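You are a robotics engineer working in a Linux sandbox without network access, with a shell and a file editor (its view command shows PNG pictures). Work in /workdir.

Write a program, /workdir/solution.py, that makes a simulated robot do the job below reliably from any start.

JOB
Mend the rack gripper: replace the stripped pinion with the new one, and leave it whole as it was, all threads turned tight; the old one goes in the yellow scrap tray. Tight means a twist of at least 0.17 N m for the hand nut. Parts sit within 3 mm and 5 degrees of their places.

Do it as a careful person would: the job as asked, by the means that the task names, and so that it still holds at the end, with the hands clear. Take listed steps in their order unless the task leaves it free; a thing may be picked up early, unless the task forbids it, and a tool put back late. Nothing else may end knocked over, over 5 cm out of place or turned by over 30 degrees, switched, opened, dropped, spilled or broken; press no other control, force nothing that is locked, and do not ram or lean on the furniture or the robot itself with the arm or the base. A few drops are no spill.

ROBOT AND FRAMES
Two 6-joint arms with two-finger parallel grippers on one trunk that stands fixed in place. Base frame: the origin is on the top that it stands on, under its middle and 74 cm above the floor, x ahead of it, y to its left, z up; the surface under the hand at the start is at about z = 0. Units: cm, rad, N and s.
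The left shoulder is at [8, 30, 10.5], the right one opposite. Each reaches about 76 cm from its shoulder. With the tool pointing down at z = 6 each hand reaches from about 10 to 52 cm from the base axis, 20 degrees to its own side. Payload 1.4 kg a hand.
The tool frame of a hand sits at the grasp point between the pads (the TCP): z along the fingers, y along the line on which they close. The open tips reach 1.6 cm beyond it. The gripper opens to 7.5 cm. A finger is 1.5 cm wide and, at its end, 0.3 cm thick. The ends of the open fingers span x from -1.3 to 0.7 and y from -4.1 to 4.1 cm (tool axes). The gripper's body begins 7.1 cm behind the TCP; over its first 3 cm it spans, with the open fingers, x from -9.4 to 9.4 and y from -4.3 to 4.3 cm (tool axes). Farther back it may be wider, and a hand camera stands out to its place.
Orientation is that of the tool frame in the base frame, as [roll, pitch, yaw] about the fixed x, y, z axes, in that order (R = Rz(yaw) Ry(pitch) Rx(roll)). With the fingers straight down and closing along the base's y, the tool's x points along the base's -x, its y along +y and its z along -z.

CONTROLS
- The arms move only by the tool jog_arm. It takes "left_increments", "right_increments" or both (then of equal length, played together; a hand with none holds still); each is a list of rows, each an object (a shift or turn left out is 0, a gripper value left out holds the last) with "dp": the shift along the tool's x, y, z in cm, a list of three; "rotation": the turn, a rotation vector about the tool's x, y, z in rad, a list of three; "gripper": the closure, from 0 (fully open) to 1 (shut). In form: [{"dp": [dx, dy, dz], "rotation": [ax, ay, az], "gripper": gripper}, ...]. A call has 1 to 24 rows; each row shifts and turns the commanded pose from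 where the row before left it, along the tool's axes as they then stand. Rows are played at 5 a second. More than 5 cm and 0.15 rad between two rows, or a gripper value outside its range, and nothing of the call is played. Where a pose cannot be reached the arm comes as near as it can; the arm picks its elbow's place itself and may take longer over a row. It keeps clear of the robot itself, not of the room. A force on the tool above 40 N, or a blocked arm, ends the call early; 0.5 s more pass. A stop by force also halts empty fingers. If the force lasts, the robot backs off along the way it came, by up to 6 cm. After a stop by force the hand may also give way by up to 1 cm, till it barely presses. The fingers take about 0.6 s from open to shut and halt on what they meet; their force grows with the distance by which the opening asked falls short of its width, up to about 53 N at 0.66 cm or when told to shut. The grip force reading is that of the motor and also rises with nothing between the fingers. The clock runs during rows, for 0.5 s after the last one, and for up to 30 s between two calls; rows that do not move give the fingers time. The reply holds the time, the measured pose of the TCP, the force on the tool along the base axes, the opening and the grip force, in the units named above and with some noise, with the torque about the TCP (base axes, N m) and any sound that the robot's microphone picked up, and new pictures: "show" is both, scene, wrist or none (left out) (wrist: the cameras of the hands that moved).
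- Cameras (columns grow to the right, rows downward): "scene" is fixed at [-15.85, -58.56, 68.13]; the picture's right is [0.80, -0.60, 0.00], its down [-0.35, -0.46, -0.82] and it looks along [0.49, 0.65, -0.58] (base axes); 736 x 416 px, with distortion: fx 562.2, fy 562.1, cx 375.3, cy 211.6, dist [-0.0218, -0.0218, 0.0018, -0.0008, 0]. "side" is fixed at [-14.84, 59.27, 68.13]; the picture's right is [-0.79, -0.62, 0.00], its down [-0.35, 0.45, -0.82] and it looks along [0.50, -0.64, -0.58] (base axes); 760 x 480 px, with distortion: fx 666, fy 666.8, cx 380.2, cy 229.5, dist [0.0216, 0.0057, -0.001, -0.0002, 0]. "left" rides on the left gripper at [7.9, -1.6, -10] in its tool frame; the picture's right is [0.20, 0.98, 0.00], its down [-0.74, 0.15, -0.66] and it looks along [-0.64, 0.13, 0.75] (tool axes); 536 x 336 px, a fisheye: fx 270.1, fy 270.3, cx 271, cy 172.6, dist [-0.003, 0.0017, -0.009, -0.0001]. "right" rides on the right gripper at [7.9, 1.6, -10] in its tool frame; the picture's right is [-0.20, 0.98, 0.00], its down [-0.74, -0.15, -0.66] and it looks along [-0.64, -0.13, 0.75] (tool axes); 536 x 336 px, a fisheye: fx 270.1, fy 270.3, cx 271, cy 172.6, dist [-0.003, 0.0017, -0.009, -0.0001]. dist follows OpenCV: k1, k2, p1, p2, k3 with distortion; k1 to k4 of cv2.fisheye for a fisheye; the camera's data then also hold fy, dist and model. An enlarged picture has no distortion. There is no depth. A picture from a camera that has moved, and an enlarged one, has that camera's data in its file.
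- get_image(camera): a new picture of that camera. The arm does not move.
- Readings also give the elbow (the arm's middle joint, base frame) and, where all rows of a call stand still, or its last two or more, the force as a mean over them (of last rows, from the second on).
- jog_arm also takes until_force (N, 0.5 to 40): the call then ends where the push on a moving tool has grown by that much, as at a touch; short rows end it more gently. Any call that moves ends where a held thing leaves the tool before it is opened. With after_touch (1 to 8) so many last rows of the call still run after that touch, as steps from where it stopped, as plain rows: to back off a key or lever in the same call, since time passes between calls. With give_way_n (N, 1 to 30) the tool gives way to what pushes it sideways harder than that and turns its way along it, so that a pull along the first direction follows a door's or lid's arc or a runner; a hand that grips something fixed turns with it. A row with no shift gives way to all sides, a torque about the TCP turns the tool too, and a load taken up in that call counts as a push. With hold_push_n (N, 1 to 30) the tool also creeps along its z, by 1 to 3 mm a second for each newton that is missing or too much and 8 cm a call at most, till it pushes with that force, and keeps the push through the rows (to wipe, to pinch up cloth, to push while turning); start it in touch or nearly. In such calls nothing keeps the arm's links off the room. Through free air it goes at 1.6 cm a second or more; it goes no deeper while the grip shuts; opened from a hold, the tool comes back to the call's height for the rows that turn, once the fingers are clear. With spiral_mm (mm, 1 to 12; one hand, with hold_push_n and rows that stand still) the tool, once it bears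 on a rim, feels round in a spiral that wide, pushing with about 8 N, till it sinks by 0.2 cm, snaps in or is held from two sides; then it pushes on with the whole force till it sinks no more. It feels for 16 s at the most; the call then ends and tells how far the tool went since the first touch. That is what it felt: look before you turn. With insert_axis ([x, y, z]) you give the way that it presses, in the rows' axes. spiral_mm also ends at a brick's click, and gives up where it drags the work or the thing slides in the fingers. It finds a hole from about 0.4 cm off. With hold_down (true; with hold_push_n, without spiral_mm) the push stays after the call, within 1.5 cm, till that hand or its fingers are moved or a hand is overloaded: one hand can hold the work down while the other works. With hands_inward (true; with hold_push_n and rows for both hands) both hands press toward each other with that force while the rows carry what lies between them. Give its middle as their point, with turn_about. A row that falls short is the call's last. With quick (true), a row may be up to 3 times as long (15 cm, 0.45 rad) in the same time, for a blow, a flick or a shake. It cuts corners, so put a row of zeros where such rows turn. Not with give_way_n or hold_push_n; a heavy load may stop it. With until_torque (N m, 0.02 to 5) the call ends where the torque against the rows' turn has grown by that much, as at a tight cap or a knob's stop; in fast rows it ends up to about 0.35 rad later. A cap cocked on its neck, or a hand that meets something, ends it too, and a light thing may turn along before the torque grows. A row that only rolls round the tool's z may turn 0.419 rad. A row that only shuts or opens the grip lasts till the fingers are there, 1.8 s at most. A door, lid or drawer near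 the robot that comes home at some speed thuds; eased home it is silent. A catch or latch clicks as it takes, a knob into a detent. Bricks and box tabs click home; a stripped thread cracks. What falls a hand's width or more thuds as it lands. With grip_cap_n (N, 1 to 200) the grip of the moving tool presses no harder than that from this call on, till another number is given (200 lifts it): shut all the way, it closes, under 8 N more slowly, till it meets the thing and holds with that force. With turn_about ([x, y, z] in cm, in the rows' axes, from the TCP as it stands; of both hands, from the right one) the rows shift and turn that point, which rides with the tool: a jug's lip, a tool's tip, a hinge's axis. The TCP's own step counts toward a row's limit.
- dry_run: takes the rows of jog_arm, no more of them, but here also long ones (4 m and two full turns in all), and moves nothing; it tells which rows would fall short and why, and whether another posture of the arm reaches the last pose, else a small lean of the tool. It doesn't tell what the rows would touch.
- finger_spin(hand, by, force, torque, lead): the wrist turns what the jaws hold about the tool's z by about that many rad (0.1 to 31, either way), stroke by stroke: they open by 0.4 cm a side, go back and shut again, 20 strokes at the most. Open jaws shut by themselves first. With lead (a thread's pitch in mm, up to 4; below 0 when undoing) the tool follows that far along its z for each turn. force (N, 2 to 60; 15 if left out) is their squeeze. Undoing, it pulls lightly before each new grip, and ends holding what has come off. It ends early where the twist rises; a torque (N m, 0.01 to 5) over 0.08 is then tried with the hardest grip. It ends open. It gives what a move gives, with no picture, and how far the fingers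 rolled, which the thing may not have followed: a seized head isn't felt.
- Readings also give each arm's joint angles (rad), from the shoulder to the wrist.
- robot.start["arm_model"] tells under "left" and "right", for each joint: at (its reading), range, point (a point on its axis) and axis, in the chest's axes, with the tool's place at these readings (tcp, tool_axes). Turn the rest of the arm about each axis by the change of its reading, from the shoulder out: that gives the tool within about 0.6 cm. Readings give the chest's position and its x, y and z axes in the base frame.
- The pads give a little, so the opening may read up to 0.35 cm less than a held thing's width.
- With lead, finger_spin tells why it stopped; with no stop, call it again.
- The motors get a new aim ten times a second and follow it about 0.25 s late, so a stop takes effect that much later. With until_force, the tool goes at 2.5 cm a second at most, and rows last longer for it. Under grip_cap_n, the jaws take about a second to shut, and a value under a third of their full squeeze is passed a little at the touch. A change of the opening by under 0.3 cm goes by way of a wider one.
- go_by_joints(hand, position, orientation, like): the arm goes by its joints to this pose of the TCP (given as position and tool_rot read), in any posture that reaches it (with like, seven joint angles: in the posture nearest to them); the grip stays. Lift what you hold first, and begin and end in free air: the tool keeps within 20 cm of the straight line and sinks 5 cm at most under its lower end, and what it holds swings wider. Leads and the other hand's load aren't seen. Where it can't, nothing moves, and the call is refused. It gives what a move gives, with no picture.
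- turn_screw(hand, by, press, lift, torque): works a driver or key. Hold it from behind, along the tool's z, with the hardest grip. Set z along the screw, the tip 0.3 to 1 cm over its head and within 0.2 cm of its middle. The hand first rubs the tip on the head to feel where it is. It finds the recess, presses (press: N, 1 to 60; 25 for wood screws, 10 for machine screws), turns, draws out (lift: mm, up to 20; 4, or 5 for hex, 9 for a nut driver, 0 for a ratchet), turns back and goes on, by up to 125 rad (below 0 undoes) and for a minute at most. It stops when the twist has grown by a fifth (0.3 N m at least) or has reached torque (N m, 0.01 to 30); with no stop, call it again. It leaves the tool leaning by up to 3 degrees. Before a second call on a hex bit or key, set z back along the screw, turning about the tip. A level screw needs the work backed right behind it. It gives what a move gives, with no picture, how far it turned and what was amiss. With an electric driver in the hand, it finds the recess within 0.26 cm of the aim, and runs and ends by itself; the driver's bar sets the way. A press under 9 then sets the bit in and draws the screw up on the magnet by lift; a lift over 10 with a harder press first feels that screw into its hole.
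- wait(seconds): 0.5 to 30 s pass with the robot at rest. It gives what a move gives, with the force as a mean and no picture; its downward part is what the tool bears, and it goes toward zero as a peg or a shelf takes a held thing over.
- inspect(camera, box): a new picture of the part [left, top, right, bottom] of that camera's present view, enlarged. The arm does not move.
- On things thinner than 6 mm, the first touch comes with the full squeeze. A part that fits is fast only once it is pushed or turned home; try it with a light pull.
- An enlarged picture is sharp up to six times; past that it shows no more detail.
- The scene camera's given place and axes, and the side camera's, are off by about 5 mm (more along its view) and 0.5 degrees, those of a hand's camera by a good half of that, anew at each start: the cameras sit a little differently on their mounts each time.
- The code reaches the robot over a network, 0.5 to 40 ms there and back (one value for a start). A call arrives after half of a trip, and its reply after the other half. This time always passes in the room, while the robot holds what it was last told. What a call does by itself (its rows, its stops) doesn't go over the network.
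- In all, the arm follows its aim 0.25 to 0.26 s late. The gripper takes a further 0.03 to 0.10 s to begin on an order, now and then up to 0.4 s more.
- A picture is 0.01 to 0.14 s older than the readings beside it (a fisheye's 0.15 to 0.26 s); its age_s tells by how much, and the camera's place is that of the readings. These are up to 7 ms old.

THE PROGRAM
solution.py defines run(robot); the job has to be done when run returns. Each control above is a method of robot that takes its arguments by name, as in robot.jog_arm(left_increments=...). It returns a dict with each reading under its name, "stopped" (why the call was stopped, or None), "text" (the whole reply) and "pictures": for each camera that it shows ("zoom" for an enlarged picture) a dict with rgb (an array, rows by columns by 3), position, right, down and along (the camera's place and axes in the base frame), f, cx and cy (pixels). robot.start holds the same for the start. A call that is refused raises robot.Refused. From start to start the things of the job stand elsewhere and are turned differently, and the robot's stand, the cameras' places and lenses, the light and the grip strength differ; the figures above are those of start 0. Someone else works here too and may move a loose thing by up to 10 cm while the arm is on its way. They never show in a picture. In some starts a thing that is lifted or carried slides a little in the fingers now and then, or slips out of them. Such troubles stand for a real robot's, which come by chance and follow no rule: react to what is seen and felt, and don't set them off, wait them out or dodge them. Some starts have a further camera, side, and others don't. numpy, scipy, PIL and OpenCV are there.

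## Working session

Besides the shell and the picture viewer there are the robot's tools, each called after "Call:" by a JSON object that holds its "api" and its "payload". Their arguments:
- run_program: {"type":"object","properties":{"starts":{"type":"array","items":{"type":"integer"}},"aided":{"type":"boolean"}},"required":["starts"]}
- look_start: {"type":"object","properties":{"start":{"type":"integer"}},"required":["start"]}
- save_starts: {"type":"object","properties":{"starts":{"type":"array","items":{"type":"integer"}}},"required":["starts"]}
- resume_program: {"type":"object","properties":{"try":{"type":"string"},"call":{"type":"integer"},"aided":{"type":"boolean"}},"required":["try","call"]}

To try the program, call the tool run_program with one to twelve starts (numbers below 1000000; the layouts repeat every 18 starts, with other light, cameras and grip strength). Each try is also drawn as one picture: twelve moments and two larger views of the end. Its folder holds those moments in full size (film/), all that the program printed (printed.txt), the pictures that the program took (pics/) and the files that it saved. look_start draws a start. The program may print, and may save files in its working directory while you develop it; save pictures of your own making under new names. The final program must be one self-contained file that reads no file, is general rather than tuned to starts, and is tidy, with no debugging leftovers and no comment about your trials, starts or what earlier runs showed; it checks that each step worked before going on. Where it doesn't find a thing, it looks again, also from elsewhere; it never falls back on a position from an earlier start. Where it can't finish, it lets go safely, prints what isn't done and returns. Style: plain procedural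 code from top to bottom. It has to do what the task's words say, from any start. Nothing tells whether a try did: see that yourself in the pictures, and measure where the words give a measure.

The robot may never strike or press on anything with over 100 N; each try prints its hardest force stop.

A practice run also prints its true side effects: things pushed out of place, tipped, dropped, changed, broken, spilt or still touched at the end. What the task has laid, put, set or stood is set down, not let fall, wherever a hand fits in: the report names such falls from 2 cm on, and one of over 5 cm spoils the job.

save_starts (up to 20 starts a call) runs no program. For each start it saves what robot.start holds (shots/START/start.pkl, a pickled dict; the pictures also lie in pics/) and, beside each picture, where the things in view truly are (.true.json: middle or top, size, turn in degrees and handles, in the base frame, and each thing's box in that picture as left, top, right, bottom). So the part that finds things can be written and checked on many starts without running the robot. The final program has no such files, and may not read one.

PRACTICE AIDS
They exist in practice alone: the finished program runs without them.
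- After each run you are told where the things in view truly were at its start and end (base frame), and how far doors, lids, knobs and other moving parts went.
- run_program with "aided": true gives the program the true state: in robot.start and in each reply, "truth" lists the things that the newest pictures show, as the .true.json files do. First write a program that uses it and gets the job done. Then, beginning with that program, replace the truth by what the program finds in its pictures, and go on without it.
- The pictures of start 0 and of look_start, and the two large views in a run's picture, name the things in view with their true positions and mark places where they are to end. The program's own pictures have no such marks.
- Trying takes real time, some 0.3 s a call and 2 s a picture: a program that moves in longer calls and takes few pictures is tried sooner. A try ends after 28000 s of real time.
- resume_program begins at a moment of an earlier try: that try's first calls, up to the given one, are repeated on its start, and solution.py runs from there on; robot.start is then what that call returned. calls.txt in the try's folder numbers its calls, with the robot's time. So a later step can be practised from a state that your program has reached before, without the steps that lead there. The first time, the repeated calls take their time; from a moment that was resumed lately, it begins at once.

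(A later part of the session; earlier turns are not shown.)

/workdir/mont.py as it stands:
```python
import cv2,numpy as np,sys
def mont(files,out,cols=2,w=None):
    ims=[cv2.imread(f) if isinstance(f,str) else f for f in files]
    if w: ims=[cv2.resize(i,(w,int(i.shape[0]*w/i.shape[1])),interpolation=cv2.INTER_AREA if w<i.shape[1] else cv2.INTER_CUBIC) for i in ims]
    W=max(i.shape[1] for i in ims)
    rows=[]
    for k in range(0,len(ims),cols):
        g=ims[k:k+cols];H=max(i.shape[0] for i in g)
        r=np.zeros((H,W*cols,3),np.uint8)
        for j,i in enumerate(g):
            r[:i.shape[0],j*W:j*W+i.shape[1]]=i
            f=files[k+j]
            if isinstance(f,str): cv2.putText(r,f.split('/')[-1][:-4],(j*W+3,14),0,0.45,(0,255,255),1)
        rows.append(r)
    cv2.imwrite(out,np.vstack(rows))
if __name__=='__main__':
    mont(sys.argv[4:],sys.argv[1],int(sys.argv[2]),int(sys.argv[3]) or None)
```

Call:
{"api": "run_program", "payload": {"starts": [0,1,3,5,7,9,11,13,15,17], "aided": true}}

```text
start 0: the program ran to its end; ended at 621 s after 308 calls; force stops 0; side effects: none; picture: runs/023_start0/film.png
truly, at the start (base frame, cm): finger rack middle [29.7, 6.8, 7.0], turned -90.0 degrees; finger rack middle [28.3, 3.2, 7.0], turned 90.0 degrees; new pinion middle [31.1, 22.9, 1.2], turned -179.0 degrees; gear cover middle [29.0, 5.0, 5.6], turned -90.0 degrees; hand nut middle [25.7, 5.0, 6.6], turned -90.0 degrees; hand nut middle [32.3, 5.0, 6.6], turned -90.0 degrees; stripped pinion middle [29.0, 5.0, 5.3], turned -90.0 degrees; yellow scrap tray top [40.2, -21.9, 0.4], turned -51.0 degrees; scrap tray middle [40.2, -21.9, 1.5], turned -51.0 degrees; leaflet middle [49.6, 12.3, 13.3], turned -92.0 degrees; gripper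 housing middle [29.0, 5.0, 3.6], turned -90.0 degrees; parts bin middle [62.0, -47.0, 6.3], turned -94.0 degrees; steel parts dish middle [63.0, 55.0, 2.1], turned -90.0 degrees
truly, at the end (base frame, cm): finger rack middle [29.7, 6.8, 7.0], turned -90.0 degrees; finger rack middle [28.3, 3.2, 7.0], turned 90.0 degrees; new pinion middle [31.1, 22.9, 1.2], turned -179.0 degrees; gear cover middle [29.0, 5.5, 7.2], turned -90.0 degrees; hand nut middle [19.7, 1.6, 0.7], turned -74.0 degrees; hand nut middle [19.2, 6.8, 0.7], turned -101.0 degrees; stripped pinion middle [29.0, 5.0, 5.3], turned -90.0 degrees; yellow scrap tray top [40.2, -21.9, 0.4], turned -51.0 degrees; scrap tray middle [40.2, -21.9, 1.5], turned -51.0 degrees; gripper housing middle [29.0, 5.0, 3.6], turned -90.0 degrees; leaflet middle [49.6, 12.3, 13.3], turned -92.0 degrees; parts bin middle [62.0, -47.0, 6.3], turned -94.0 degrees
no side camera
Trouble: the cover slipped out of the fingers
Trouble: neither hand can get at the cover
Trouble: neither hand can get at the cover
Trouble: neither hand can get at the cover
Trouble: neither hand can get at the cover
Trouble: neither hand can get at the cover
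Trouble: neither hand can get at the cover
Trouble: neither hand can get at the cover
Trouble: neither hand can get at the cover
Trouble: neither hand can get at the cover
Not done: take off the cover, scrap the stripped pinion, fit the new pinion, fit the cover, screw on the far nut, screw on the near nut, leave the racks as they were

start 1: the program ran to its end; ended at 1207 s after 606 calls; force stops 0; side effects: none; picture: runs/023_start1/film.png
truly, at the start (base frame, cm): finger rack middle [24.7, -3.2, 7.0], turned -90.0 degrees; finger rack middle [23.3, -6.8, 7.0], turned 90.0 degrees; new pinion middle [35.0, -2.5, 1.2], turned -37.0 degrees; gear cover middle [24.0, -5.0, 5.6], turned -90.0 degrees; hand nut middle [20.7, -5.0, 6.6], turned -90.0 degrees; hand nut middle [27.3, -5.0, 6.6], turned -90.0 degrees; stripped pinion middle [24.0, -5.0, 5.3], turned -90.0 degrees; yellow scrap tray top [30.2, -26.9, 0.4], turned -94.0 degrees; scrap tray middle [30.2, -26.9, 1.5], turned -94.0 degrees; steel parts dish middle [58.0, 45.0, 2.1], turned -90.0 degrees; leaflet middle [53.7, -4.2, 13.3], turned -88.0 degrees; gripper housing middle [24.0, -5.0, 3.6], turned -90.0 degrees; parts bin middle [57.0, -57.0, 6.3], turned -94.0 degrees
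truly, at the end (base frame, cm): finger rack middle [24.7, -3.2, 7.0], turned -90.0 degrees; finger rack middle [23.3, -6.8, 7.0], turned 90.0 degrees; new pinion middle [24.1, -5.0, 5.3], turned -13.0 degrees; gear cover middle [24.1, -5.0, 5.6], turned 90.0 degrees; hand nut middle [20.7, -5.0, 6.6], turned -10.0 degrees; hand nut middle [27.3, -5.0, 6.6], turned 80.0 degrees; stripped pinion middle [30.6, -27.5, 1.6], turned -90.0 degrees; yellow scrap tray top [30.2, -26.9, 0.4], turned -94.0 degrees; scrap tray middle [30.2, -26.9, 1.5], turned -94.0 degrees; gripper housing middle [24.0, -5.0, 3.6], turned -90.0 degrees; leaflet middle [53.7, -4.2, 13.3], turned -88.0 degrees; steel parts dish middle [58.0, 45.0, 2.1], turned -90.0 degrees; parts bin middle [57.0, -57.0, 6.3], turned -94.0 degrees
no side camera
Trouble: the cover slipped out of the fingers
Trouble: the cover slipped out of the fingers
Trouble: neither hand can get at the cover
Trouble: neither hand can get at the cover
Trouble: neither hand can get at the cover
Done.

start 3: the program ran to its end; ended at 792 s after 396 calls; force stops 0; side effects: none; picture: runs/023_start3/film.png
truly, at the start (base frame, cm): finger rack middle [24.7, 1.8, 7.0], turned -90.0 degrees; finger rack middle [23.3, -1.8, 7.0], turned 90.0 degrees; new pinion middle [0.7, 19.0, 1.2], turned 170.0 degrees; gear cover middle [24.0, 0.0, 5.6], turned -90.0 degrees; hand nut middle [20.7, 0.0, 6.6], turned -90.0 degrees; hand nut middle [27.3, 0.0, 6.6], turned -90.0 degrees; stripped pinion middle [24.0, 0.0, 5.3], turned -90.0 degrees; yellow scrap tray top [18.4, -20.3, 0.4], turned -79.0 degrees; scrap tray middle [18.4, -20.3, 1.5], turned -79.0 degrees; leaflet middle [46.1, -11.8, 13.3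], turned -90.0 degrees; steel parts dish middle [58.0, 50.0, 2.1], turned -90.0 degrees; gripper housing middle [24.0, 0.0, 3.6], turned -90.0 degrees; parts bin middle [57.0, -52.0, 6.3], turned -94.0 degrees
truly, at the end (base frame, cm): finger rack middle [24.8, 1.7, 7.0], turned -90.0 degrees; finger rack middle [23.4, -1.8, 7.0], turned 90.0 degrees; new pinion middle [0.7, 19.0, 1.2], turned 170.0 degrees; gear cover middle [8.2, -10.9, 0.4], turned 141.0 degrees; hand nut middle [14.6, -0.2, 0.7], turned -38.0 degrees; hand nut middle [14.7, -5.1, 0.7], turned 133.0 degrees; stripped pinion middle [18.6, -21.1, 1.6], turned -94.0 degrees; yellow scrap tray top [18.4, -20.3, 0.4], turned -79.0 degrees; scrap tray middle [18.4, -20.3, 1.5], turned -79.0 degrees; leaflet middle [46.2, -11.8, 13.3], turned -90.0 degrees; gripper housing middle [24.1, 0.0, 3.6], turned -90.0 degrees; steel parts dish middle [58.0, 50.0, 2.1], turned -90.0 degrees; parts bin middle [57.0, -52.0, 6.3], turned -94.0 degrees
no side camera
Trouble: the cover slipped out of the fingers
Trouble: neither hand can get at the cover
Trouble: neither hand can get at the cover
Trouble: neither hand can get at the cover
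Trouble: neither hand can get at the cover
Trouble: the right arm did not get there: out of reach
Trouble: the right arm did not get there: out of reach
Trouble: the right arm did not get there: out of reach
Trouble: the right arm did not get there: out of reach
Trouble: the right arm did not get there: out of reach
Trouble: the right arm did not get there: out of reach
Trouble: the right arm did not get there: out of reach
Trouble: the right arm did not get there: out of reach
Trouble: the right arm did not get there: out of reach
Trouble: the right arm did not get there: out of reach
Trouble: the right arm did not get there: out of reach
Not done: fit the new pinion, fit the cover, screw on the far nut, screw on the near nut, leave the racks as they were

start 5: the program ran to its end; ended at 781 s after 396 calls; force stops 0; side effects: none; picture: runs/023_start5/film.png
truly, at the start (base frame, cm): finger rack middle [24.7, -3.2, 7.0], turned -90.0 degrees; finger rack middle [23.3, -6.8, 7.0], turned 90.0 degrees; new pinion middle [14.3, 14.0, 1.2], turned 67.0 degrees; gear cover middle [24.0, -5.0, 5.6], turned -90.0 degrees; hand nut middle [20.7, -5.0, 6.6], turned -90.0 degrees; hand nut middle [27.3, -5.0, 6.6], turned -90.0 degrees; stripped pinion middle [24.0, -5.0, 5.3], turned -90.0 degrees; yellow scrap tray top [23.6, -35.0, 0.4], turned -120.0 degrees; scrap tray middle [23.6, -35.0, 1.5], turned -120.0 degrees; steel parts dish middle [58.0, 45.0, 2.1], turned -90.0 degrees; leaflet middle [57.2, -5.3, 13.3], turned -92.0 degrees; gripper housing middle [24.0, -5.0, 3.6], turned -90.0 degrees; parts bin middle [57.0, -57.0, 6.3], turned -94.0 degrees
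truly, at the end (base frame, cm): finger rack middle [24.8, -3.2, 7.0], turned -89.0 degrees; finger rack middle [23.4, -6.9, 7.0], turned 90.0 degrees; new pinion middle [24.1, -5.0, 5.3], turned 68.0 degrees; gear cover middle [24.1, -5.1, 5.6], turned -90.0 degrees; hand nut middle [20.8, -5.0, 6.6], turned 49.0 degrees; hand nut middle [27.4, -5.0, 6.6], turned 31.0 degrees; stripped pinion middle [23.9, -35.2, 1.6], turned -90.0 degrees; yellow scrap tray top [23.6, -35.0, 0.4], turned -120.0 degrees; scrap tray middle [23.6, -35.0, 1.5], turned -120.0 degrees; gripper housing middle [24.1, -5.0, 3.6], turned -90.0 degrees; steel parts dish middle [58.0, 45.0, 2.1], turned -90.0 degrees; leaflet middle [57.2, -5.3, 13.3], turned -92.0 degrees; parts bin middle [57.0, -57.0, 6.3], turned -94.0 degrees
no side camera
Trouble: the cover slipped out of the fingers
Trouble: the cover slipped out of the fingers
Trouble: neither hand can get at the cover
Done.

start 7: the program ran to its end; ended at 1269 s after 732 calls; force stops 0; side effects: none; picture: runs/023_start7/film.png
truly, at the start (base frame, cm): finger rack middle [29.7, 6.8, 7.0], turned -90.0 degrees; finger rack middle [28.3, 3.2, 7.0], turned 90.0 degrees; new pinion middle [29.7, 20.4, 1.2], turned -108.0 degrees; gear cover middle [29.0, 5.0, 5.6], turned -90.0 degrees; hand nut middle [25.7, 5.0, 6.6], turned -90.0 degrees; hand nut middle [32.3, 5.0, 6.6], turned -90.0 degrees; stripped pinion middle [29.0, 5.0, 5.3], turned -90.0 degrees; yellow scrap tray top [31.3, -25.7, 0.4], turned -109.0 degrees; leaflet middle [48.1, 12.3, 13.3], turned -90.0 degrees; scrap tray middle [31.3, -25.7, 1.5], turned -109.0 degrees; gripper housing middle [29.0, 5.0, 3.6], turned -90.0 degrees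; parts bin middle [62.0, -47.0, 6.3], turned -94.0 degrees; steel parts dish middle [63.0, 55.0, 2.1], turned -90.0 degrees
truly, at the end (base frame, cm): finger rack middle [29.7, 6.8, 7.0], turned -90.0 degrees; finger rack middle [28.3, 3.2, 7.0], turned 90.0 degrees; new pinion middle [29.0, 4.9, 5.3], turned -91.0 degrees; gear cover middle [25.3, 4.7, 5.8], turned -86.0 degrees; hand nut middle [19.6, 2.0, 0.7], turned -70.0 degrees; hand nut middle [19.7, 7.3, 0.7], turned -104.0 degrees; stripped pinion middle [31.5, -26.5, 1.6], turned -95.0 degrees; yellow scrap tray top [31.3, -25.7, 0.4], turned -109.0 degrees; scrap tray middle [31.3, -25.7, 1.5], turned -109.0 degrees; gripper housing middle [29.0, 5.0, 3.6], turned -90.0 degrees; leaflet middle [48.1, 12.3, 13.3], turned -90.0 degrees; parts bin middle [62.0, -47.0, 6.3], turned -94.0 degrees
no side camera
Trouble: the cover slipped out of the fingers
Trouble: neither hand can get at the cover
Trouble: neither hand can get at the cover
Trouble: neither hand can get at the cover
Trouble: neither hand can get at the cover
Trouble: the fingers met something on their way down to the cover
Trouble: the cover slipped out of the fingers
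Trouble: neither hand can get at the cover
Trouble: neither hand can get at the cover
Trouble: neither hand can get at the cover
Trouble: neither hand can get at the cover
Trouble: neither hand can get at the cover
Trouble: neither hand can get at the cover
Trouble: neither hand can get at the cover
Trouble: neither hand can get at the cover
Trouble: neither hand can get at the cover
Not done: fit the cover, screw on the far nut, screw on the near nut, leave the racks as they were

start 9: the program ran to its end; ended at 755 s after 393 calls; force stops 0; side effects: none; picture: runs/023_start9/film.png
truly, at the start (base frame, cm): finger rack middle [29.7, -13.2, 7.0], turned -90.0 degrees; finger rack middle [28.3, -16.8, 7.0], turned 90.0 degrees; new pinion middle [17.3, 0.5, 1.2], turned 137.0 degrees; gear cover middle [29.0, -15.0, 5.6], turned -90.0 degrees; hand nut middle [25.7, -15.0, 6.6], turned -90.0 degrees; hand nut middle [32.3, -15.0, 6.6], turned -90.0 degrees; stripped pinion middle [29.0, -15.0, 5.3], turned -90.0 degrees; yellow scrap tray top [17.5, -39.6, 0.4], turned -103.0 degrees; leaflet middle [55.5, -16.8, 13.3], turned -84.0 degrees; gripper housing middle [29.0, -15.0, 3.6], turned -90.0 degrees; steel parts dish middle [63.0, 35.0, 2.1], turned -90.0 degrees; scrap tray middle [17.5, -39.6, 1.5], turned -103.0 degrees; parts bin middle [62.0, -67.0, 6.3], turned -94.0 degrees
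truly, at the end (base frame, cm): finger rack middle [29.7, -13.3, 7.0], turned -90.0 degrees; finger rack middle [28.3, -17.0, 7.0], turned 90.0 degrees; new pinion middle [29.0, -15.1, 5.3], turned 117.0 degrees; gear cover middle [29.1, -15.1, 5.6], turned -90.0 degrees; hand nut middle [25.7, -15.0, 6.6], turned -80.0 degrees; hand nut middle [32.3, -15.0, 6.6], turned 110.0 degrees; stripped pinion middle [17.7, -40.4, 1.6], turned -65.0 degrees; yellow scrap tray top [17.5, -39.6, 0.4], turned -103.0 degrees; scrap tray middle [17.5, -39.6, 1.5], turned -103.0 degrees; gripper housing middle [29.0, -15.0, 3.6], turned -90.0 degrees; leaflet middle [55.5, -16.8, 13.3], turned -84.0 degrees; steel parts dish middle [63.0, 35.0, 2.1], turned -90.0 degrees
Trouble: the cover slipped out of the fingers
Trouble: the cover slipped out of the fingers
Done.

start 11: the program ran to its end; ended at 851 s after 503 calls; force stops 0; side effects: none; picture: runs/023_start11/film.png
truly, at the start (base frame, cm): finger rack middle [29.7, 11.8, 7.0], turned -90.0 degrees; finger rack middle [28.3, 8.2, 7.0], turned 90.0 degrees; new pinion middle [28.7, -4.9, 1.2], turned -47.0 degrees; gear cover middle [29.0, 10.0, 5.6], turned -90.0 degrees; hand nut middle [25.7, 10.0, 6.6], turned -90.0 degrees; hand nut middle [32.3, 10.0, 6.6], turned -90.0 degrees; stripped pinion middle [29.0, 10.0, 5.3], turned -90.0 degrees; yellow scrap tray top [32.1, -17.1, 0.4], turned -56.0 degrees; leaflet middle [51.1, 23.1, 13.3], turned -97.0 degrees; scrap tray middle [32.1, -17.1, 1.5], turned -56.0 degrees; gripper housing middle [29.0, 10.0, 3.6], turned -90.0 degrees; parts bin middle [62.0, -42.0, 6.3], turned -94.0 degrees; steel parts dish middle [63.0, 60.0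, 2.1], turned -90.0 degrees
truly, at the end (base frame, cm): finger rack middle [29.7, 11.9, 7.0], turned -89.0 degrees; finger rack middle [28.3, 8.2, 7.0], turned 90.0 degrees; new pinion middle [28.7, -4.9, 1.2], turned -47.0 degrees; gear cover middle [36.6, 16.8, 3.1], turned -90.0 degrees; hand nut middle [19.0, 7.2, 0.7], turned -31.0 degrees; hand nut middle [17.7, 12.2, 0.7], turned -52.0 degrees; stripped pinion middle [29.0, 10.0, 5.3], turned -89.0 degrees; yellow scrap tray top [32.1, -17.1, 0.4], turned -56.0 degrees; scrap tray middle [32.1, -17.1, 1.5], turned -56.0 degrees; gripper housing middle [29.0, 10.0, 3.6], turned -90.0 degrees; leaflet middle [51.1, 23.1, 13.3], turned -97.0 degrees; parts bin middle [62.0, -42.0, 6.3], turned -94.0 degrees
Trouble: the cover slipped out of the fingers
Trouble: the fingers met something on their way down to the cover
Trouble: neither hand can get at the cover
Trouble: neither hand can get at the cover
Trouble: neither hand can get at the cover
Trouble: neither hand can get at the cover
Trouble: neither hand can get at the cover
Trouble: neither hand can get at the cover
Trouble: neither hand can get at the cover
Trouble: neither hand can get at the cover
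Not done: take off the cover, scrap the stripped pinion, fit the new pinion, fit the cover, screw on the far nut, screw on the near nut, leave the racks as they were

start 13: the program ran to its end; ended at 757 s after 396 calls; force stops 0; side effects: none; picture: runs/023_start13/film.png
truly, at the start (base frame, cm): finger rack middle [29.7, 6.8, 7.0], turned -90.0 degrees; finger rack middle [28.3, 3.2, 7.0], turned 90.0 degrees; new pinion middle [29.1, 23.7, 1.2], turned -11.0 degrees; gear cover middle [29.0, 5.0, 5.6], turned -90.0 degrees; hand nut middle [25.7, 5.0, 6.6], turned -90.0 degrees; hand nut middle [32.3, 5.0, 6.6], turned -90.0 degrees; stripped pinion middle [29.0, 5.0, 5.3], turned -90.0 degrees; yellow scrap tray top [18.9, -17.3, 0.4], turned -75.0 degrees; scrap tray middle [18.9, -17.3, 1.5], turned -75.0 degrees; gripper housing middle [29.0, 5.0, 3.6], turned -90.0 degrees; parts bin middle [62.0, -47.0, 6.3], turned -94.0 degrees; leaflet middle [62.6, -2.1, 13.3], turned -88.0 degrees; steel parts dish middle [63.0, 55.0, 2.1], turned -90.0 degrees
truly, at the end (base frame, cm): finger rack middle [29.7, 7.0, 7.0], turned -90.0 degrees; finger rack middle [28.3, 3.2, 7.0], turned 90.0 degrees; new pinion middle [29.0, 5.1, 5.3], turned 42.0 degrees; gear cover middle [29.1, 5.1, 5.6], turned -90.0 degrees; hand nut middle [25.7, 5.0, 6.6], turned -100.0 degrees; hand nut middle [32.3, 5.0, 6.6], turned -58.0 degrees; stripped pinion middle [19.3, -16.9, 1.6], turned -92.0 degrees; yellow scrap tray top [18.9, -17.3, 0.4], turned -75.0 degrees; scrap tray middle [18.9, -17.3, 1.5], turned -75.0 degrees; gripper housing middle [29.0, 5.0, 3.6], turned -90.0 degrees; parts bin middle [62.0, -47.0, 6.3], turned -94.0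 degrees
Trouble: the cover slipped out of the fingers
Trouble: the cover slipped out of the fingers
Done.

start 15: the program ran to its end; ended at 765 s after 391 calls; force stops 0; side effects: none; picture: runs/023_start15/film.png
truly, at the start (base frame, cm): finger rack middle [24.7, 6.8, 7.0], turned -90.0 degrees; finger rack middle [23.3, 3.2, 7.0], turned 90.0 degrees; new pinion middle [10.5, 3.8, 1.2], turned -121.0 degrees; gear cover middle [24.0, 5.0, 5.6], turned -90.0 degrees; hand nut middle [20.7, 5.0, 6.6], turned -90.0 degrees; hand nut middle [27.3, 5.0, 6.6], turned -90.0 degrees; stripped pinion middle [24.0, 5.0, 5.3], turned -90.0 degrees; yellow scrap tray top [15.7, -12.6, 0.4], turned -64.0 degrees; leaflet middle [50.2, 14.3, 13.3], turned -99.0 degrees; parts bin middle [57.0, -47.0, 6.3], turned -94.0 degrees; gripper housing middle [24.0, 5.0, 3.6], turned -90.0 degrees; scrap tray middle [15.7, -12.6, 1.5], turned -64.0 degrees; steel parts dish middle [58.0, 55.0, 2.1], turned -90.0 degrees
truly, at the end (base frame, cm): finger rack middle [24.7, 6.9, 7.0], turned -90.0 degrees; finger rack middle [23.3, 3.2, 7.0], turned 90.0 degrees; new pinion middle [24.0, 5.0, 5.3], turned -62.0 degrees; gear cover middle [24.1, 5.1, 5.6], turned 90.0 degrees; hand nut middle [20.7, 5.0, 6.6], turned -123.0 degrees; hand nut middle [27.3, 5.0, 6.6], turned -49.0 degrees; stripped pinion middle [15.5, -13.1, 1.6], turned -117.0 degrees; yellow scrap tray top [15.7, -12.6, 0.4], turned -64.0 degrees; scrap tray middle [15.7, -12.6, 1.5], turned -64.0 degrees; gripper housing middle [24.0, 5.0, 3.6], turned -90.0 degrees; leaflet middle [51.7, 14.3, 13.3], turned -97.0 degrees; parts bin middle [57.0, -47.0, 6.3], turned -94.0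 degrees; steel parts dish middle [58.0, 55.0, 2.1], turned -90.0 degrees
no side camera
Trouble: the cover slipped out of the fingers
Trouble: the stripped pinion does not come to stand where it should
Trouble: the cover slipped out of the fingers
Done.

start 17: the program ran to its end; ended at 804 s after 430 calls; force stops 0; side effects: none; picture: runs/023_start17/film.png
truly, at the start (base frame, cm): finger rack middle [24.7, 11.8, 7.0], turned -90.0 degrees; finger rack middle [23.3, 8.2, 7.0], turned 90.0 degrees; new pinion middle [8.9, 0.6, 1.2], turned -100.0 degrees; gear cover middle [24.0, 10.0, 5.6], turned -90.0 degrees; hand nut middle [20.7, 10.0, 6.6], turned -90.0 degrees; hand nut middle [27.3, 10.0, 6.6], turned -90.0 degrees; stripped pinion middle [24.0, 10.0, 5.3], turned -90.0 degrees; yellow scrap tray top [20.9, -12.0, 0.4], turned -125.0 degrees; parts bin middle [57.0, -42.0, 6.3], turned -94.0 degrees; gripper housing middle [24.0, 10.0, 3.6], turned -90.0 degrees; scrap tray middle [20.9, -12.0, 1.5], turned -125.0 degrees; leaflet middle [51.2, 1.6, 13.3], turned -75.0 degrees; steel parts dish middle [58.0, 60.0, 2.1], turned -90.0 degrees
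truly, at the end (base frame, cm): finger rack middle [24.7, 12.6, 7.0], turned -90.0 degrees; finger rack middle [23.3, 7.7, 7.0], turned 90.0 degrees; new pinion middle [8.9, 0.6, 1.2], turned -100.0 degrees; gear cover middle [24.0, 13.2, 6.3], turned -89.0 degrees; hand nut middle [14.7, 10.2, 0.7], turned 134.0 degrees; hand nut middle [14.7, 4.7, 0.7], turned 104.0 degrees; stripped pinion middle [24.0, 10.1, 5.3], turned -62.0 degrees; yellow scrap tray top [20.9, -12.0, 0.4], turned -125.0 degrees; gripper housing middle [24.0, 10.0, 3.6], turned -90.0 degrees; scrap tray middle [20.9, -12.0, 1.5], turned -125.0 degrees; parts bin middle [57.0, -42.0, 6.3], turned -94.0 degrees; leaflet middle [51.2, 1.6, 13.3], turned -75.0 degrees
Trouble: the cover slipped out of the fingers
Trouble: neither hand can get at the cover
Trouble: neither hand can get at the cover
Trouble: neither hand can get at the cover
Trouble: neither hand can get at the cover
Trouble: neither hand can get at the cover
Trouble: neither hand can get at the cover
Trouble: neither hand can get at the cover
Trouble: neither hand can get at the cover
Trouble: neither hand can get at the cover
Not done: take off the cover, scrap the stripped pinion, fit the new pinion, fit the cover, screw on the far nut, screw on the near nut, leave the racks as they were
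```

```bash
cd /workdir; for s in 0 1 3 5 7 9 11 13 15 17; do echo "--- $s"; grep -e INJECT -e '!!!!!' -e 'search' -e 'sight .* cover' -e 'pick_up .* cover' runs/023_start$s/log.txt | sed -e 's/| nuts.*| cover/| cover/' -e 's/| old.*//' | sed -n '/INJECT/,$p' | head -9 | cut -c1-190; done
```

```text
--- 0
120   281 INJECTED drop of cover share 0.19 [24.44, 7.79, 12.99]
120   281 !!!!! the cover slipped out of the fingers | cover [29.0, 5.5, 7.2] y-90 t39 
123   282   sight scene cover False q0.18 [-0.4 -3.2  0. ] y-10.0 t0.0 true [29.0, 5.5, 7.2] y-90 t39
127   287   sight left cover False q0.24 [  5.2 -24.    0. ] y-90.0 t0.0 true [29.0, 5.5, 7.2] y-90 t39
129   287   sight left cover False q0.30 [28.56  4.75  5.15] y0.1 t0.0 true [29.0, 5.5, 7.2] y-90 t39
130   287   search left cover [23.9   7.76  4.5 ] False q0.58 [23.9   7.76 11.15] y0.3 t0.3 False true [29.0, 5.5, 7.2] y-90 t39 13s
133   301   sight left cover False q0.34 [  6.  -22.8   0. ] y80.0 t0.0 true [29.0, 5.5, 7.2] y-90 t39
134   301   sight left cover False q0.16 [34.  -4.4  0. ] y-90.0 t0.0 true [29.0, 5.5, 7.2] y-90 t39
136   301   sight left cover False q0.24 [28.56  4.75  5.15] y0.1 t0.0 true [29.0, 5.5, 7.2] y-90 t39
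--- 1
119   279 INJECTED drop of cover share 0.62 [15.86, 6.42, 13.24]
119   279 !!!!! the cover slipped out of the fingers | cover [8.3, 4.9, 0.4] y-115 t180 
129   300   sight left cover True q0.46 [8.83 4.88 0.11] y-26.8 t6.7 true [8.3, 4.9, 0.4] y-115 t180
130   300 pick_up right cover 0.4 True
135   318   sight right cover True q0.74 [8.7  4.76 0.19] y-26.4 t0.0 true [8.3, 4.9, 0.4] y-115 t180
137   321   sight right cover True q0.72 [8.65 4.76 0.19] y-26.1 t0.0 true [8.3, 4.9, 0.4] y-115 t180
139   324   sight right cover True q0.74 [8.71 4.73 0.16] y-26.3 t0.0 true [8.3, 4.9, 0.4] y-115 t180
154   342   sight right cover True q0.76 [13.34  8.73  0.28] y-27.2 t0.0 true [13.0, 8.9, 0.4] y-116 t180
211   421 pick_up right cover 0.4 True
--- 3
128   295 INJECTED drop of cover share 0.38 [26.62, -12.92, 13.68]
128   295 !!!!! the cover slipped out of the fingers | cover [32.9, -3.5, 0.9] y-168 t8 
134   300   sight right cover False q0.36 [32.8 -4.4  0. ] y-80.0 t0.0 true [32.9, -3.5, 0.9] y-168 t8
135   300   search right cover [ 26.27 -13.68   1.  ] True q0.56 [ 21.49 -20.79   4.24] y52.3 t73.3 False true [32.9, -3.5, 0.9] y-168 t8 10s
136   300 !!!!! neither hand can get at the cover | cover [32.9, -3.5, 0.9] y-168 t8 
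140   311   search right cover [ 21.49 -20.79   1.  ] False q0.46 [ 21.49 -20.79   4.24] y52.3 t73.3 False true [32.9, -3.5, 0.9] y-168 t8 8s
143   318   search right cover [ 21.49 -20.79   1.  ] True q0.70 [ 20.41 -18.67   4.82] y-1.9 t64.9 False true [32.9, -3.5, 0.9] y-168 t8 6s
144   318 pick_up right cover 0.4 False
147   327   sight right cover False q0.39 [ 20.41 -18.67   4.82] y-1.9 t64.9 true [32.9, -3.5, 0.9] y-168 t8
--- 5
117   276 INJECTED drop of cover share 0.06 [27.3, -7.98, 13.4]
117   276 !!!!! the cover slipped out of the fingers | cover [24.0, -4.9, 5.6] y-90 t0 
124   281   sight right cover True q0.80 [24.5  -5.04  5.15] y-0.5 t0.0 true [24.0, -4.9, 5.6] y-90 t0
125   281 pick_up right cover -3 True
148   318   sight right cover True q0.64 [ 30.36 -21.73  -0.12] y-0.2 t0.0 true [30.0, -21.8, 0.4] y-90 t0
208   402 pick_up right cover 0.4 True
212   411   sight right cover True q0.64 [ 30.49 -21.82  -0.21] y-0.5 t0.0 true [30.0, -21.8, 0.4] y-90 t0
214   413   sight right cover True q0.66 [ 30.51 -21.81  -0.26] y-0.5 t0.0 true [30.0, -21.8, 0.4] y-90 t0
219   423 INJECTED drop of cover share 0.96 [24.27, -5.33, 12.93]
--- 7
124   297 INJECTED drop of cover share 0.50 [19.68, 11.35, 13.7]
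124   297 !!!!! the cover slipped out of the fingers | cover [17.3, 16.2, 0.4] y-157 t180 
127   298   sight scene cover False q0.17 [ 0. -2.  0.] y-20.0 t0.0 true [17.3, 16.2, 0.4] y-157 t180
131   303   search left cover [19.92 11.83  1.  ] True q0.79 [26.82  3.35  5.38] y155.8 t55.0 False true [17.3, 16.2, 0.4] y-157 t180 12s
132   303 pick_up left cover -3 False
138   321   sight left cover False q0.22 [26.82  3.35  5.38] y155.8 t55.0 true [17.3, 16.2, 0.4] y-157 t180
140   321   sight scene cover False q0.17 [ 0. -2.  0.] y-20.0 t0.0 true [17.3, 16.2, 0.4] y-157 t180
141   321   sight scene cover False q0.23 [34.  56.8  0. ] y40.0 t0.0 true [17.3, 16.2, 0.4] y-157 t180
142   321   sight scene cover False q0.17 [18.  42.4  0. ] y50.0 t0.0 true [17.3, 16.2, 0.4] y-157 t180
--- 9
118   267 INJECTED drop of cover share 0.08 [30.32, -18.84, 13.03]
118   267 !!!!! the cover slipped out of the fingers | cover [28.9, -15.1, 5.6] y-90 t0 
126   272   sight right cover True q0.72 [ 28.84 -14.82   5.15] y0.9 t0.0 true [28.9, -15.1, 5.6] y-90 t0
128   272 pick_up right cover -3 True
148   304   sight right cover True q0.66 [ 30.75 -31.36   0.07] y1.1 t0.0 true [30.6, -31.7, 0.4] y-90 t0
206   385 pick_up right cover 0.4 True
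210   394   sight right cover True q0.70 [ 30.76 -31.42  -0.02] y1.1 t0.0 true [30.6, -31.7, 0.4] y-90 t0
212   396   sight right cover True q0.66 [ 30.77 -31.42  -0.05] y1.2 t0.0 true [30.6, -31.7, 0.4] y-90 t0
217   405 INJECTED drop of cover share 0.38 [30.91, -22.66, 12.92]
--- 11
123   277 INJECTED drop of cover share 0.45 [33.68, 20.89, 13.13]
123   277 !!!!! the cover slipped out of the fingers | cover [36.6, 16.8, 3.1] y-90 t39 
127   278   sight scene cover False q0.17 [-0.8 -1.6  0. ] y-10.0 t0.0 true [36.6, 16.8, 3.1] y-90 t39
128   278   sight side cover False q0.07 [-0.8 -1.2  0. ] y-0.0 t0.0 true [36.6, 16.8, 3.1] y-90 t39
129   278   sight side cover False q0.15 [31.2 20.4  0. ] y-30.0 t0.0 true [36.6, 16.8, 3.1] y-90 t39
134   285   sight left cover False q0.33 [29.56  9.27  5.15] y-1.1 t0.0 true [36.6, 16.8, 3.1] y-90 t39
135   285   search left cover [34.2  19.44  1.  ] False q0.44 [34.2  19.44 11.37] y28.5 t0.0 False true [36.6, 16.8, 3.1] y-90 t39 14s
139   298   sight left cover True q0.49 [29.54  8.08  3.45] y-1.2 t0.0 true [36.6, 16.8, 3.1] y-90 t39
141   298 pick_up left cover -3 False
--- 13
123   272 INJECTED drop of cover share 0.59 [17.42, 11.62, 10.57]
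123   272 !!!!! the cover slipped out of the fingers | cover [19.0, 9.3, 0.9] y-99 t6 
128   274   sight scene cover True q0.79 [18.73  8.9  -0.97] y-8.1 t6.0 true [19.0, 9.3, 0.9] y-99 t6
130   274 pick_up left cover 0.4 False
133   281   sight left cover True q0.88 [19.    9.12  0.51] y-9.9 t6.5 true [19.0, 9.3, 0.9] y-99 t6
135   283   sight left cover True q0.86 [19.07  9.09  0.5 ] y-9.8 t6.9 true [19.0, 9.3, 0.9] y-99 t6
150   302   sight left cover True q0.79 [15.18 13.25 -0.03] y-27.2 t0.0 true [15.2, 13.3, 0.4] y-116 t0
150   302 pick_up left cover 0.4 True
152   305   sight left cover True q0.72 [15.27 13.25 -0.03] y-27.1 t0.0 true [15.2, 13.3, 0.4] y-116 t0
--- 15
120   276 INJECTED drop of cover share 0.56 [32.09, 17.01, 13.32]
120   276 !!!!! the cover slipped out of the fingers | cover [35.4, 16.6, 0.4] y-21 t180 
123   277   sight scene cover False q0.21 [-0.4 -2.   0. ] y-30.0 t0.0 true [35.4, 16.6, 0.4] y-21 t180
124   277   sight scene cover False q0.13 [35.6 17.2  0. ] y80.0 t0.0 true [35.4, 16.6, 0.4] y-21 t180
128   284   sight left cover True q0.75 [37.47 17.   -0.13] y70.2 t0.0 true [35.4, 16.6, 0.4] y-21 t180
129   284 pick_up left cover 0.4 True
132   291   sight left cover True q0.74 [37.49 17.05 -0.01] y70.2 t0.0 true [35.4, 16.6, 0.4] y-21 t180
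134   294   sight left cover True q0.83 [37.5  17.02 -0.04] y70.2 t0.0 true [35.4, 16.6, 0.4] y-21 t180
149   312   sight left cover True q0.84 [30.74 21.63 -0.12] y130.0 t0.0 true [28.7, 21.3, 0.4] y39 t180
--- 17
120   269 INJECTED drop of cover share 0.29 [28.0, 15.92, 13.28]
120   269 !!!!! the cover slipped out of the fingers | cover [24.2, 12.6, 6.6] y-90 t23 
124   270   sight scene cover False q0.22 [ 0. -2.  0.] y-0.0 t0.0 true [24.2, 12.6, 6.6] y-90 t23
129   276   sight left cover False q0.27 [23.39 10.68  5.15] y1.1 t0.0 true [24.2, 12.6, 6.6] y-90 t23
130   276   search left cover [27.44 17.12  4.5 ] False q0.24 [27.44 17.12 11.41] y1.1 t0.4 False true [24.2, 12.6, 6.6] y-90 t23 11s
134   287   sight left cover False q0.31 [23.39 10.68  5.15] y1.1 t0.0 true [24.2, 12.6, 6.6] y-90 t23
135   287   search left cover [27.44 17.12  4.5 ] False q0.62 [27.44 17.12 11.41] y1.1 t0.4 False true [24.2, 12.6, 6.6] y-90 t23 14s
138   287   sight scene cover False q0.20 [ 0. -2.  0.] y-0.0 t0.0 true [24.2, 12.6, 6.6] y-90 t23
141   302   search left cover [27.44 30.12  1.  ] False q0.54 [27.44 17.12 11.41] y1.1 t0.4 False true [24.2, 12.6, 6.6] y-90 t23 5s
```

```bash
cd /workdir; python3 mont.py v/a.png 4 450 runs/023_start0/f130.jpg runs/023_start0/f129.jpg runs/023_start3/f135.jpg runs/023_start3/f143.jpg runs/023_start7/f131.jpg runs/023_start11/f135.jpg runs/023_start11/f139.jpg runs/023_start17/f135.jpg runs/023_start17/f129.jpg runs/023_start3/f134.jpg runs/023_start11/f129.jpg runs/023_start15/f124.jpg
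```

```text
(no output)
```

View /workdir/v/a.png

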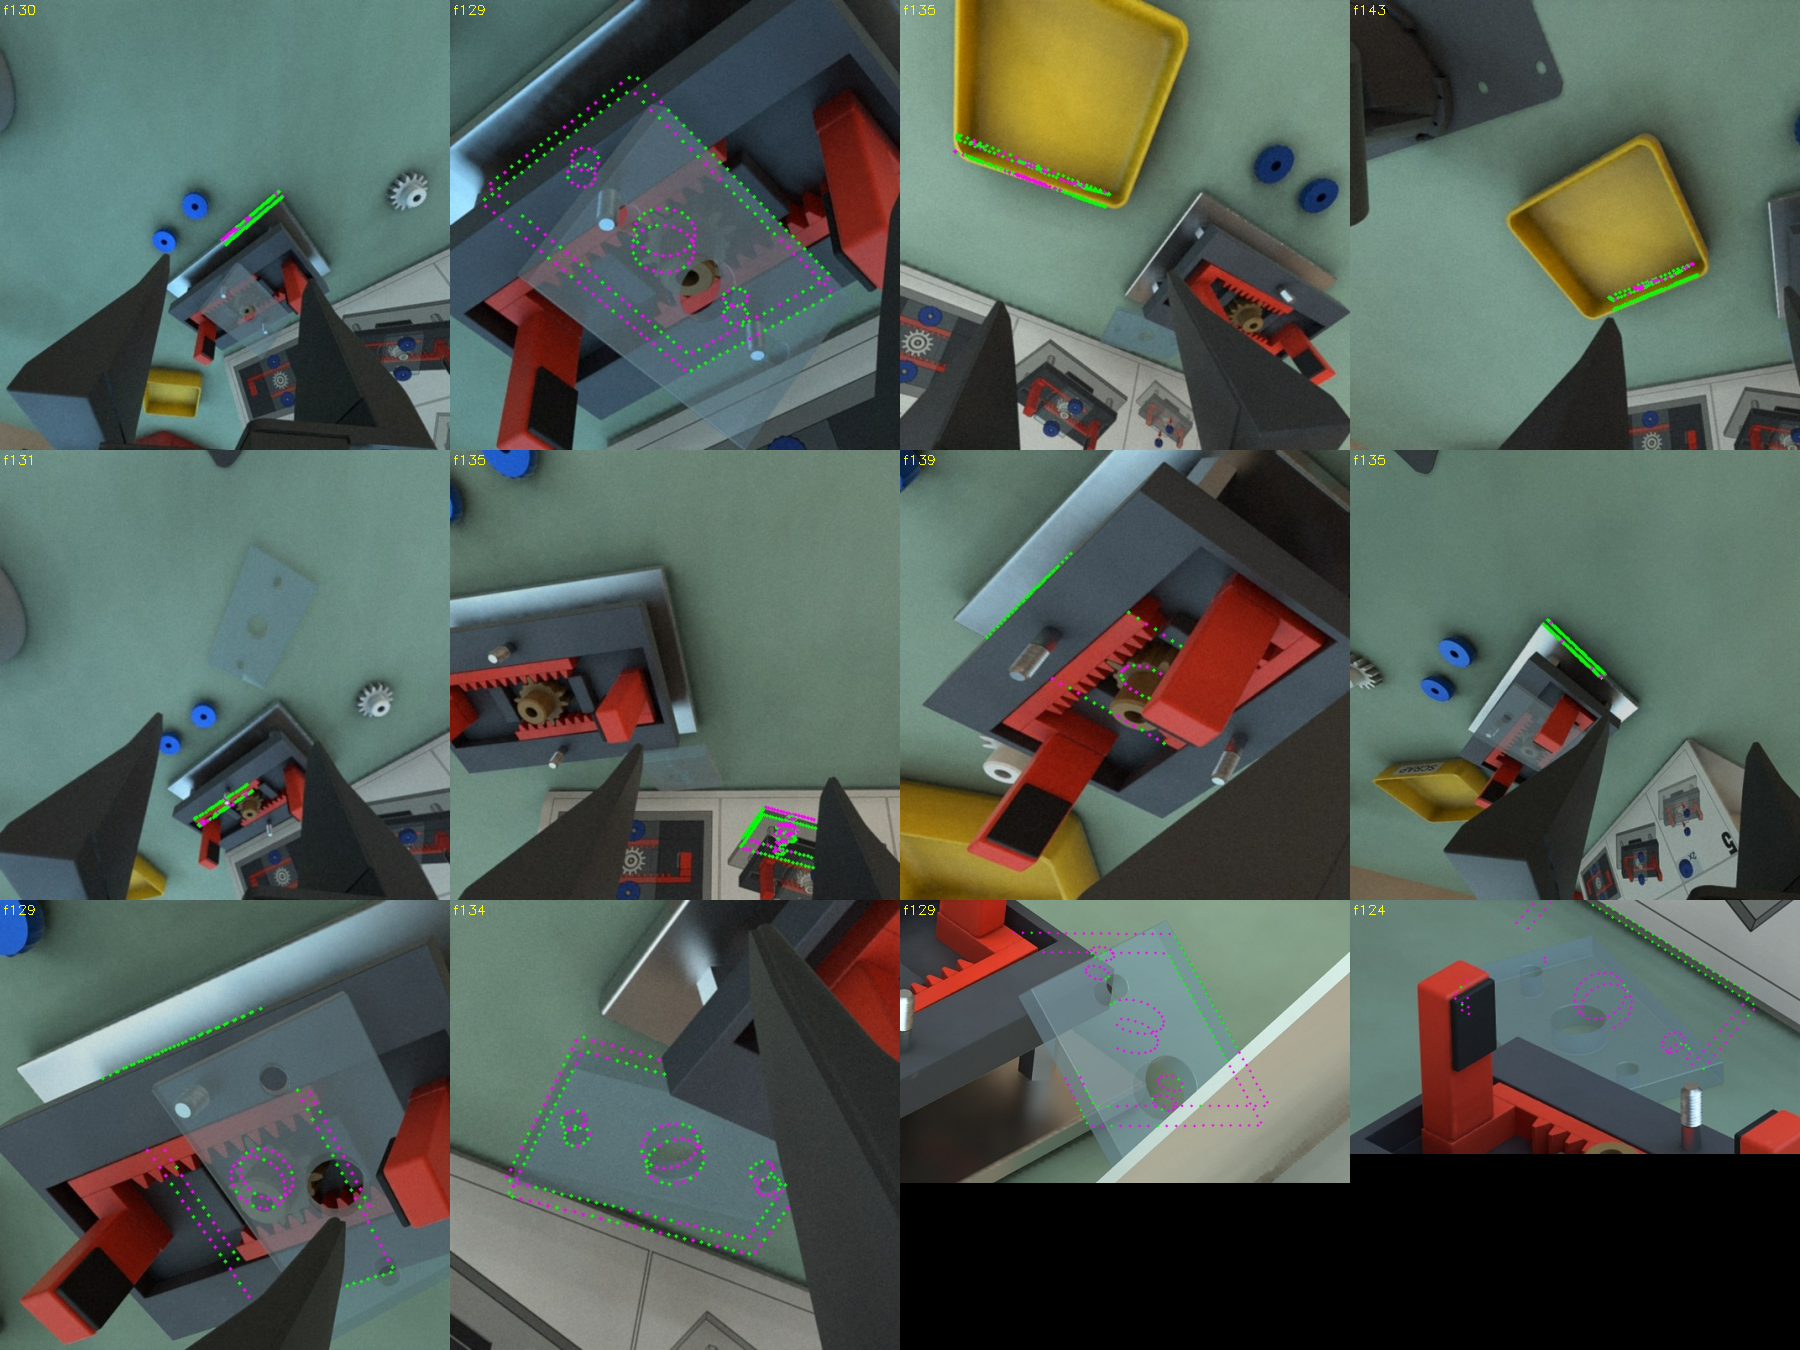

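```bash
cd /workdir; grep -v -e RACKS -e 'sight scene' runs/023_start3/log.txt | grep -B9 -A7 -m1 '!!!!! the right arm did' | cut -c1-200; grep -e TEXT runs/023_start3/log.txt | cut -c1-190 | tail -3; echo; grep -e 'THING leaflet' -e 'THING scrap' runs/023_start15/log.txt; grep -B12 '!!!!! the stripped' runs/023_start15/log.txt | cut -c1-170
```

```text
303   601     glide right [24.04  5.24 12.7 ] y-1.5 t180.0 err [-0.02 -0.29 -0.16 -0.63 -0.16  0.2 ] F[-1.5, -1.7, 0.1] Mz0.01 o2.94 g0.0
304   604     travel right [23.9 -0.4 13. ] y58.8 t180.0 err [ 0.12 -0.13 -0.18 -0.4  -0.42 -0.03]
306   605   bearings q0.68 [ 0.3   0.13  0.   -1.07  0.65 -0.45] err [ 0.1  -0.12 -0.18 -0.45 -0.3   0.27]
306   605 racks [-0.13 -0.13] [0.71 0.87] [24.8, 1.7, 7.0] y-90 t0; [23.4, -1.6, 7.0] y91 t0
306   605 pick_up right new pinion 0.4 True
309   615     arrive right [ 0.61 17.35  6.2 ] y-22.5 t180.0 err [-0.12 -0.03  0.22  0.03  0.2  -0.06]
310   615   sight right new pinion True q0.90 [ 1.18 19.01  0.38] y1.3 t0.0 true [0.7, 19.0, 1.2] y170 t0
310   615 pick_up left new pinion 0.4 True
311   618 TEXT right hand out of reach, approached as far as the arm can: row 4 (row 4: the arm would meet the robot's body; short by 0.5 cm and 0.0 rad)
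311   618 !!!!! the right arm did not get there: out of reach | nuts [14.6, -0.2, 0.7] y-38 t0; [14.7, -5.1, 0.7] y133 t0 | cover [8.2, -10.9, 0.4] y141 t0 | old [18.6, -21.1, 1.6] y-94 t0 | new [0.7,
311   618 ===== trouble real 1549
313   621     glide right [ 4.11 16.35 13.  ] y-21.6 t179.6 err [ 0.17  0.03  0.64  0.54 -0.53  0.22] F[0.7, 1.5, 0.9] Mz-0.02 o3.56 g0.0
314   626     travel right [23.9 -0.4 13. ] y58.8 t180.0 err [ 0.03  0.16  0.15  0.24 -0.07  0.2 ]
316   626   bearings q0.82 [-0.21  0.14  0.07 -0.21  0.08  0.14] err [ 0.08  0.16  0.14  0.28 -0.22  0.2 ]
316   626 racks [-0.13 -0.14] [0.69 0.92] [24.8, 1.7, 7.0] y-90 t0; [23.4, -1.6, 7.0] y91 t0
316   626 pick_up right new pinion 0.4 True
318   633 TEXT right hand out of reach, approached as far as the arm can: row 16 (row 16: the arm would meet the robot's body; short by 0.6 cm and 0.017 rad)
388   775 TEXT right hand out of reach, approached as far as the arm can: row 1 (row 1: the arm would meet the other arm; short by 0.7 cm and 0.017 rad)
390   777 TEXT right hand out of reach, approached as far as the arm can: row 1 (row 1: the arm would meet the other arm; short by 0.7 cm and 0.017 rad)
392   778 TEXT right hand out of reach, approached as far as the arm can: row 1 (row 1: the arm would meet the other arm; short by 0.6 cm and 0.017 rad)

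  1     0 THING leaflet [50.2, 14.3, 13.3] y-99 t0
  1     0 THING scrap tray [15.7, -12.6, 1.5] y-64 t0
248   471 THING leaflet [50.3, 14.3, 13.3] y-99 t0
261   488 THING leaflet [50.4, 14.3, 13.3] y-99 t0
263   490 THING leaflet [50.6, 14.3, 13.3] y-99 t0
265   492 THING leaflet [51.7, 14.2, 13.3] y-97 t0
266   493 THING leaflet [51.7, 14.3, 13.3] y-97 t0
160   336     arrive right [26.36  5.37  8.8 ] y1.1 t180.0 err [-0.02  0.01  0.27  0.18  0.12 -0.01]
161   336   bearings q0.71 [-0.01  0.19  0.2  -0.01  0.04 -0.01] err [-0.02  0.01  0.27  0.18  0.12 -0.01]
162   339     arrive right [26.36  5.37  8.8 ] y1.1 t180.0 err [ 0.02 -0.08 -0.02 -0.13  0.01 -0.12]
163   339   bearings q0.72 [-0.01 -0.02 -0.09 -0.02  0.05  0.04] err [ 0.02 -0.08 -0.02 -0.13  0.01 -0.12]
164   341     glide right [26.36  5.37  7.  ] y1.1 t180.0 err [ 0.05 -0.01  0.13 -0.03  0.07  0.03] F[1.5, 2.2, 0.4] Mz-0.01 o2.79 g0.1
166   345     glide right [26.36  5.37 10.8 ] y1.1 t180.0 err [-0.05 -0.16 -0.11 -0.42  0.26 -0.08] F[-1.7, -3.0, -1.8] Mz-0.02 o1.5 g36.7
167   349     travel right [ 16.4  -11.89  10.38] y-0.1 t179.8 err [ 0.17 -0.17  0.12 -0.39 -0.43  0.17]
168   349   tray spot 6.3 [ 18.74 -10.51   0.4 ] y-0.0 t0.0
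169   352     travel right [ 18.8  -10.52   5.98] y-0.1 t179.8 err [-0.03  0.06 -0.15 -0.11 -0.3   0.05]
170   352   hold True q0.69 [-0.01 -0.01 -0.04 -0.15 -0.22  0.59] [ 18.75 -10.47   2.9 ] y-0.5 t0.5 true [16.8, -12.1, 2.1] y-91 t1
171   353     glide right [ 18.8  -10.52   5.38] y-0.1 t179.8 err [ 0.02 -0.06 -0.03  0.09 -0.06 -0.09] F[-0.5, -0.2, 1.0] Mz-0.01 o1.5 g36.1
172   354     glide right [ 18.8  -10.52   4.88] y-0.1 t179.8 err [ 0.01 -0.06  0.42  0.09 -0.06 -0.09] F[0.0, -0.6, 6.6] Mz-0.01 o1.5 g36.6
172   354 !!!!! the stripped pinion does not come to stand where it should | nuts [12.8, 11.7, 0.7] y-93 t0; [14.3, -0.2, 0.7] y-25 t0 | cover [28.7, 21.3, 0.4] y39 t180 
```

```bash
cd /workdir; n=$(grep 'THING leaflet' runs/023_start15/log.txt | sed -n 2p | awk '{print $1}'); awk -v n=$n '$1>=n-8 && $1<=n+3' runs/023_start15/log.txt | cut -c1-170; echo;  grep -e INJECT -e '!!!!!' -e 'search' -e 'sight .* cover True' -e 'pick_up .* cover' runs/023_start7/log.txt | sed -e 's/| nuts.*| cover/| cover/' -e 's/| old.*//' | tac | sed '/INJECT/q' | tac | head -8 | cut -c1-190
```

```text
241   460     arrive left [30.74 21.63  4.48] y-50.0 t180.0 err [ 0.14 -0.11  0.17 -0.53 -0.27  0.32]
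242   460   sight left cover True q0.77 [30.79 21.67 -0.11] y130.1 t0.0 true [28.7, 21.3, 0.4] y39 t180
243   463     arrive left [30.79 21.67  3.89] y-49.9 t180.0 err [ 0.14 -0.    0.1   0.2  -0.2  -0.3 ]
244   463   sight left cover True q0.84 [30.82 21.61 -0.14] y130.0 t0.0 true [28.7, 21.3, 0.4] y39 t180
245   465     glide left [30.82 21.61  1.61] y-50.0 t180.0 err [ 0.01  0.03 -0.09  0.14 -0.24 -0.2 ] F[-0.3, 0.4, 1.5] Mz-0.01 o6.27 g0.2
247   467     glide left [30.82 21.61  2.41] y-50.0 t180.0 err [-0.31  0.2  -0.39  0.45  0.71 -0.16] F[0.6, -0.5, -1.8] Mz-0.01 o5.5 g51.8
248   471 THING leaflet [50.3, 14.3, 13.3] y-99 t0
249   472 INJECTED drop of cover share 0.71 [26.15, 9.13, 12.95]
249   472 !!!!! the cover slipped out of the fingers | nuts [12.8, 11.7, 0.7] y-93 t0; [14.3, -0.2, 0.7] y-25 t0 | cover [34.6, 10.6, 0.4] y103 t180 | old [15.5, -13.1, 1
249   472 ===== trouble real 1138

449   858 INJECTED drop of cover share 0.98 [29.07, 5.21, 13.08]
449   858 !!!!! the cover slipped out of the fingers | cover [25.3, 4.7, 5.8] y-86 t161 
460   865   search left cover [29.4   5.73  4.5 ] False q0.43 [29.4   5.73 11.24] y-178.3 t0.4 False true [25.3, 4.7, 5.8] y-86 t161 13s
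467   878   search left cover [29.4   5.73  4.5 ] True q0.76 [30.12 10.82  1.55] y10.3 t40.6 False true [25.3, 4.7, 5.8] y-86 t161 10s
467   878 !!!!! neither hand can get at the cover | cover [25.3, 4.7, 5.8] y-86 t161 
476   896   sight left cover True q0.71 [26.57  2.1   1.52] y-89.2 t8.9 true [25.3, 4.7, 5.8] y-86 t161
476   896 !!!!! neither hand can get at the cover | cover [25.3, 4.7, 5.8] y-86 t161 
487   902   search left cover [26.57  2.1   4.5 ] True q0.66 [26.83  7.75 12.59] y1.8 t57.6 False true [25.3, 4.7, 5.8] y-86 t161 10s
```

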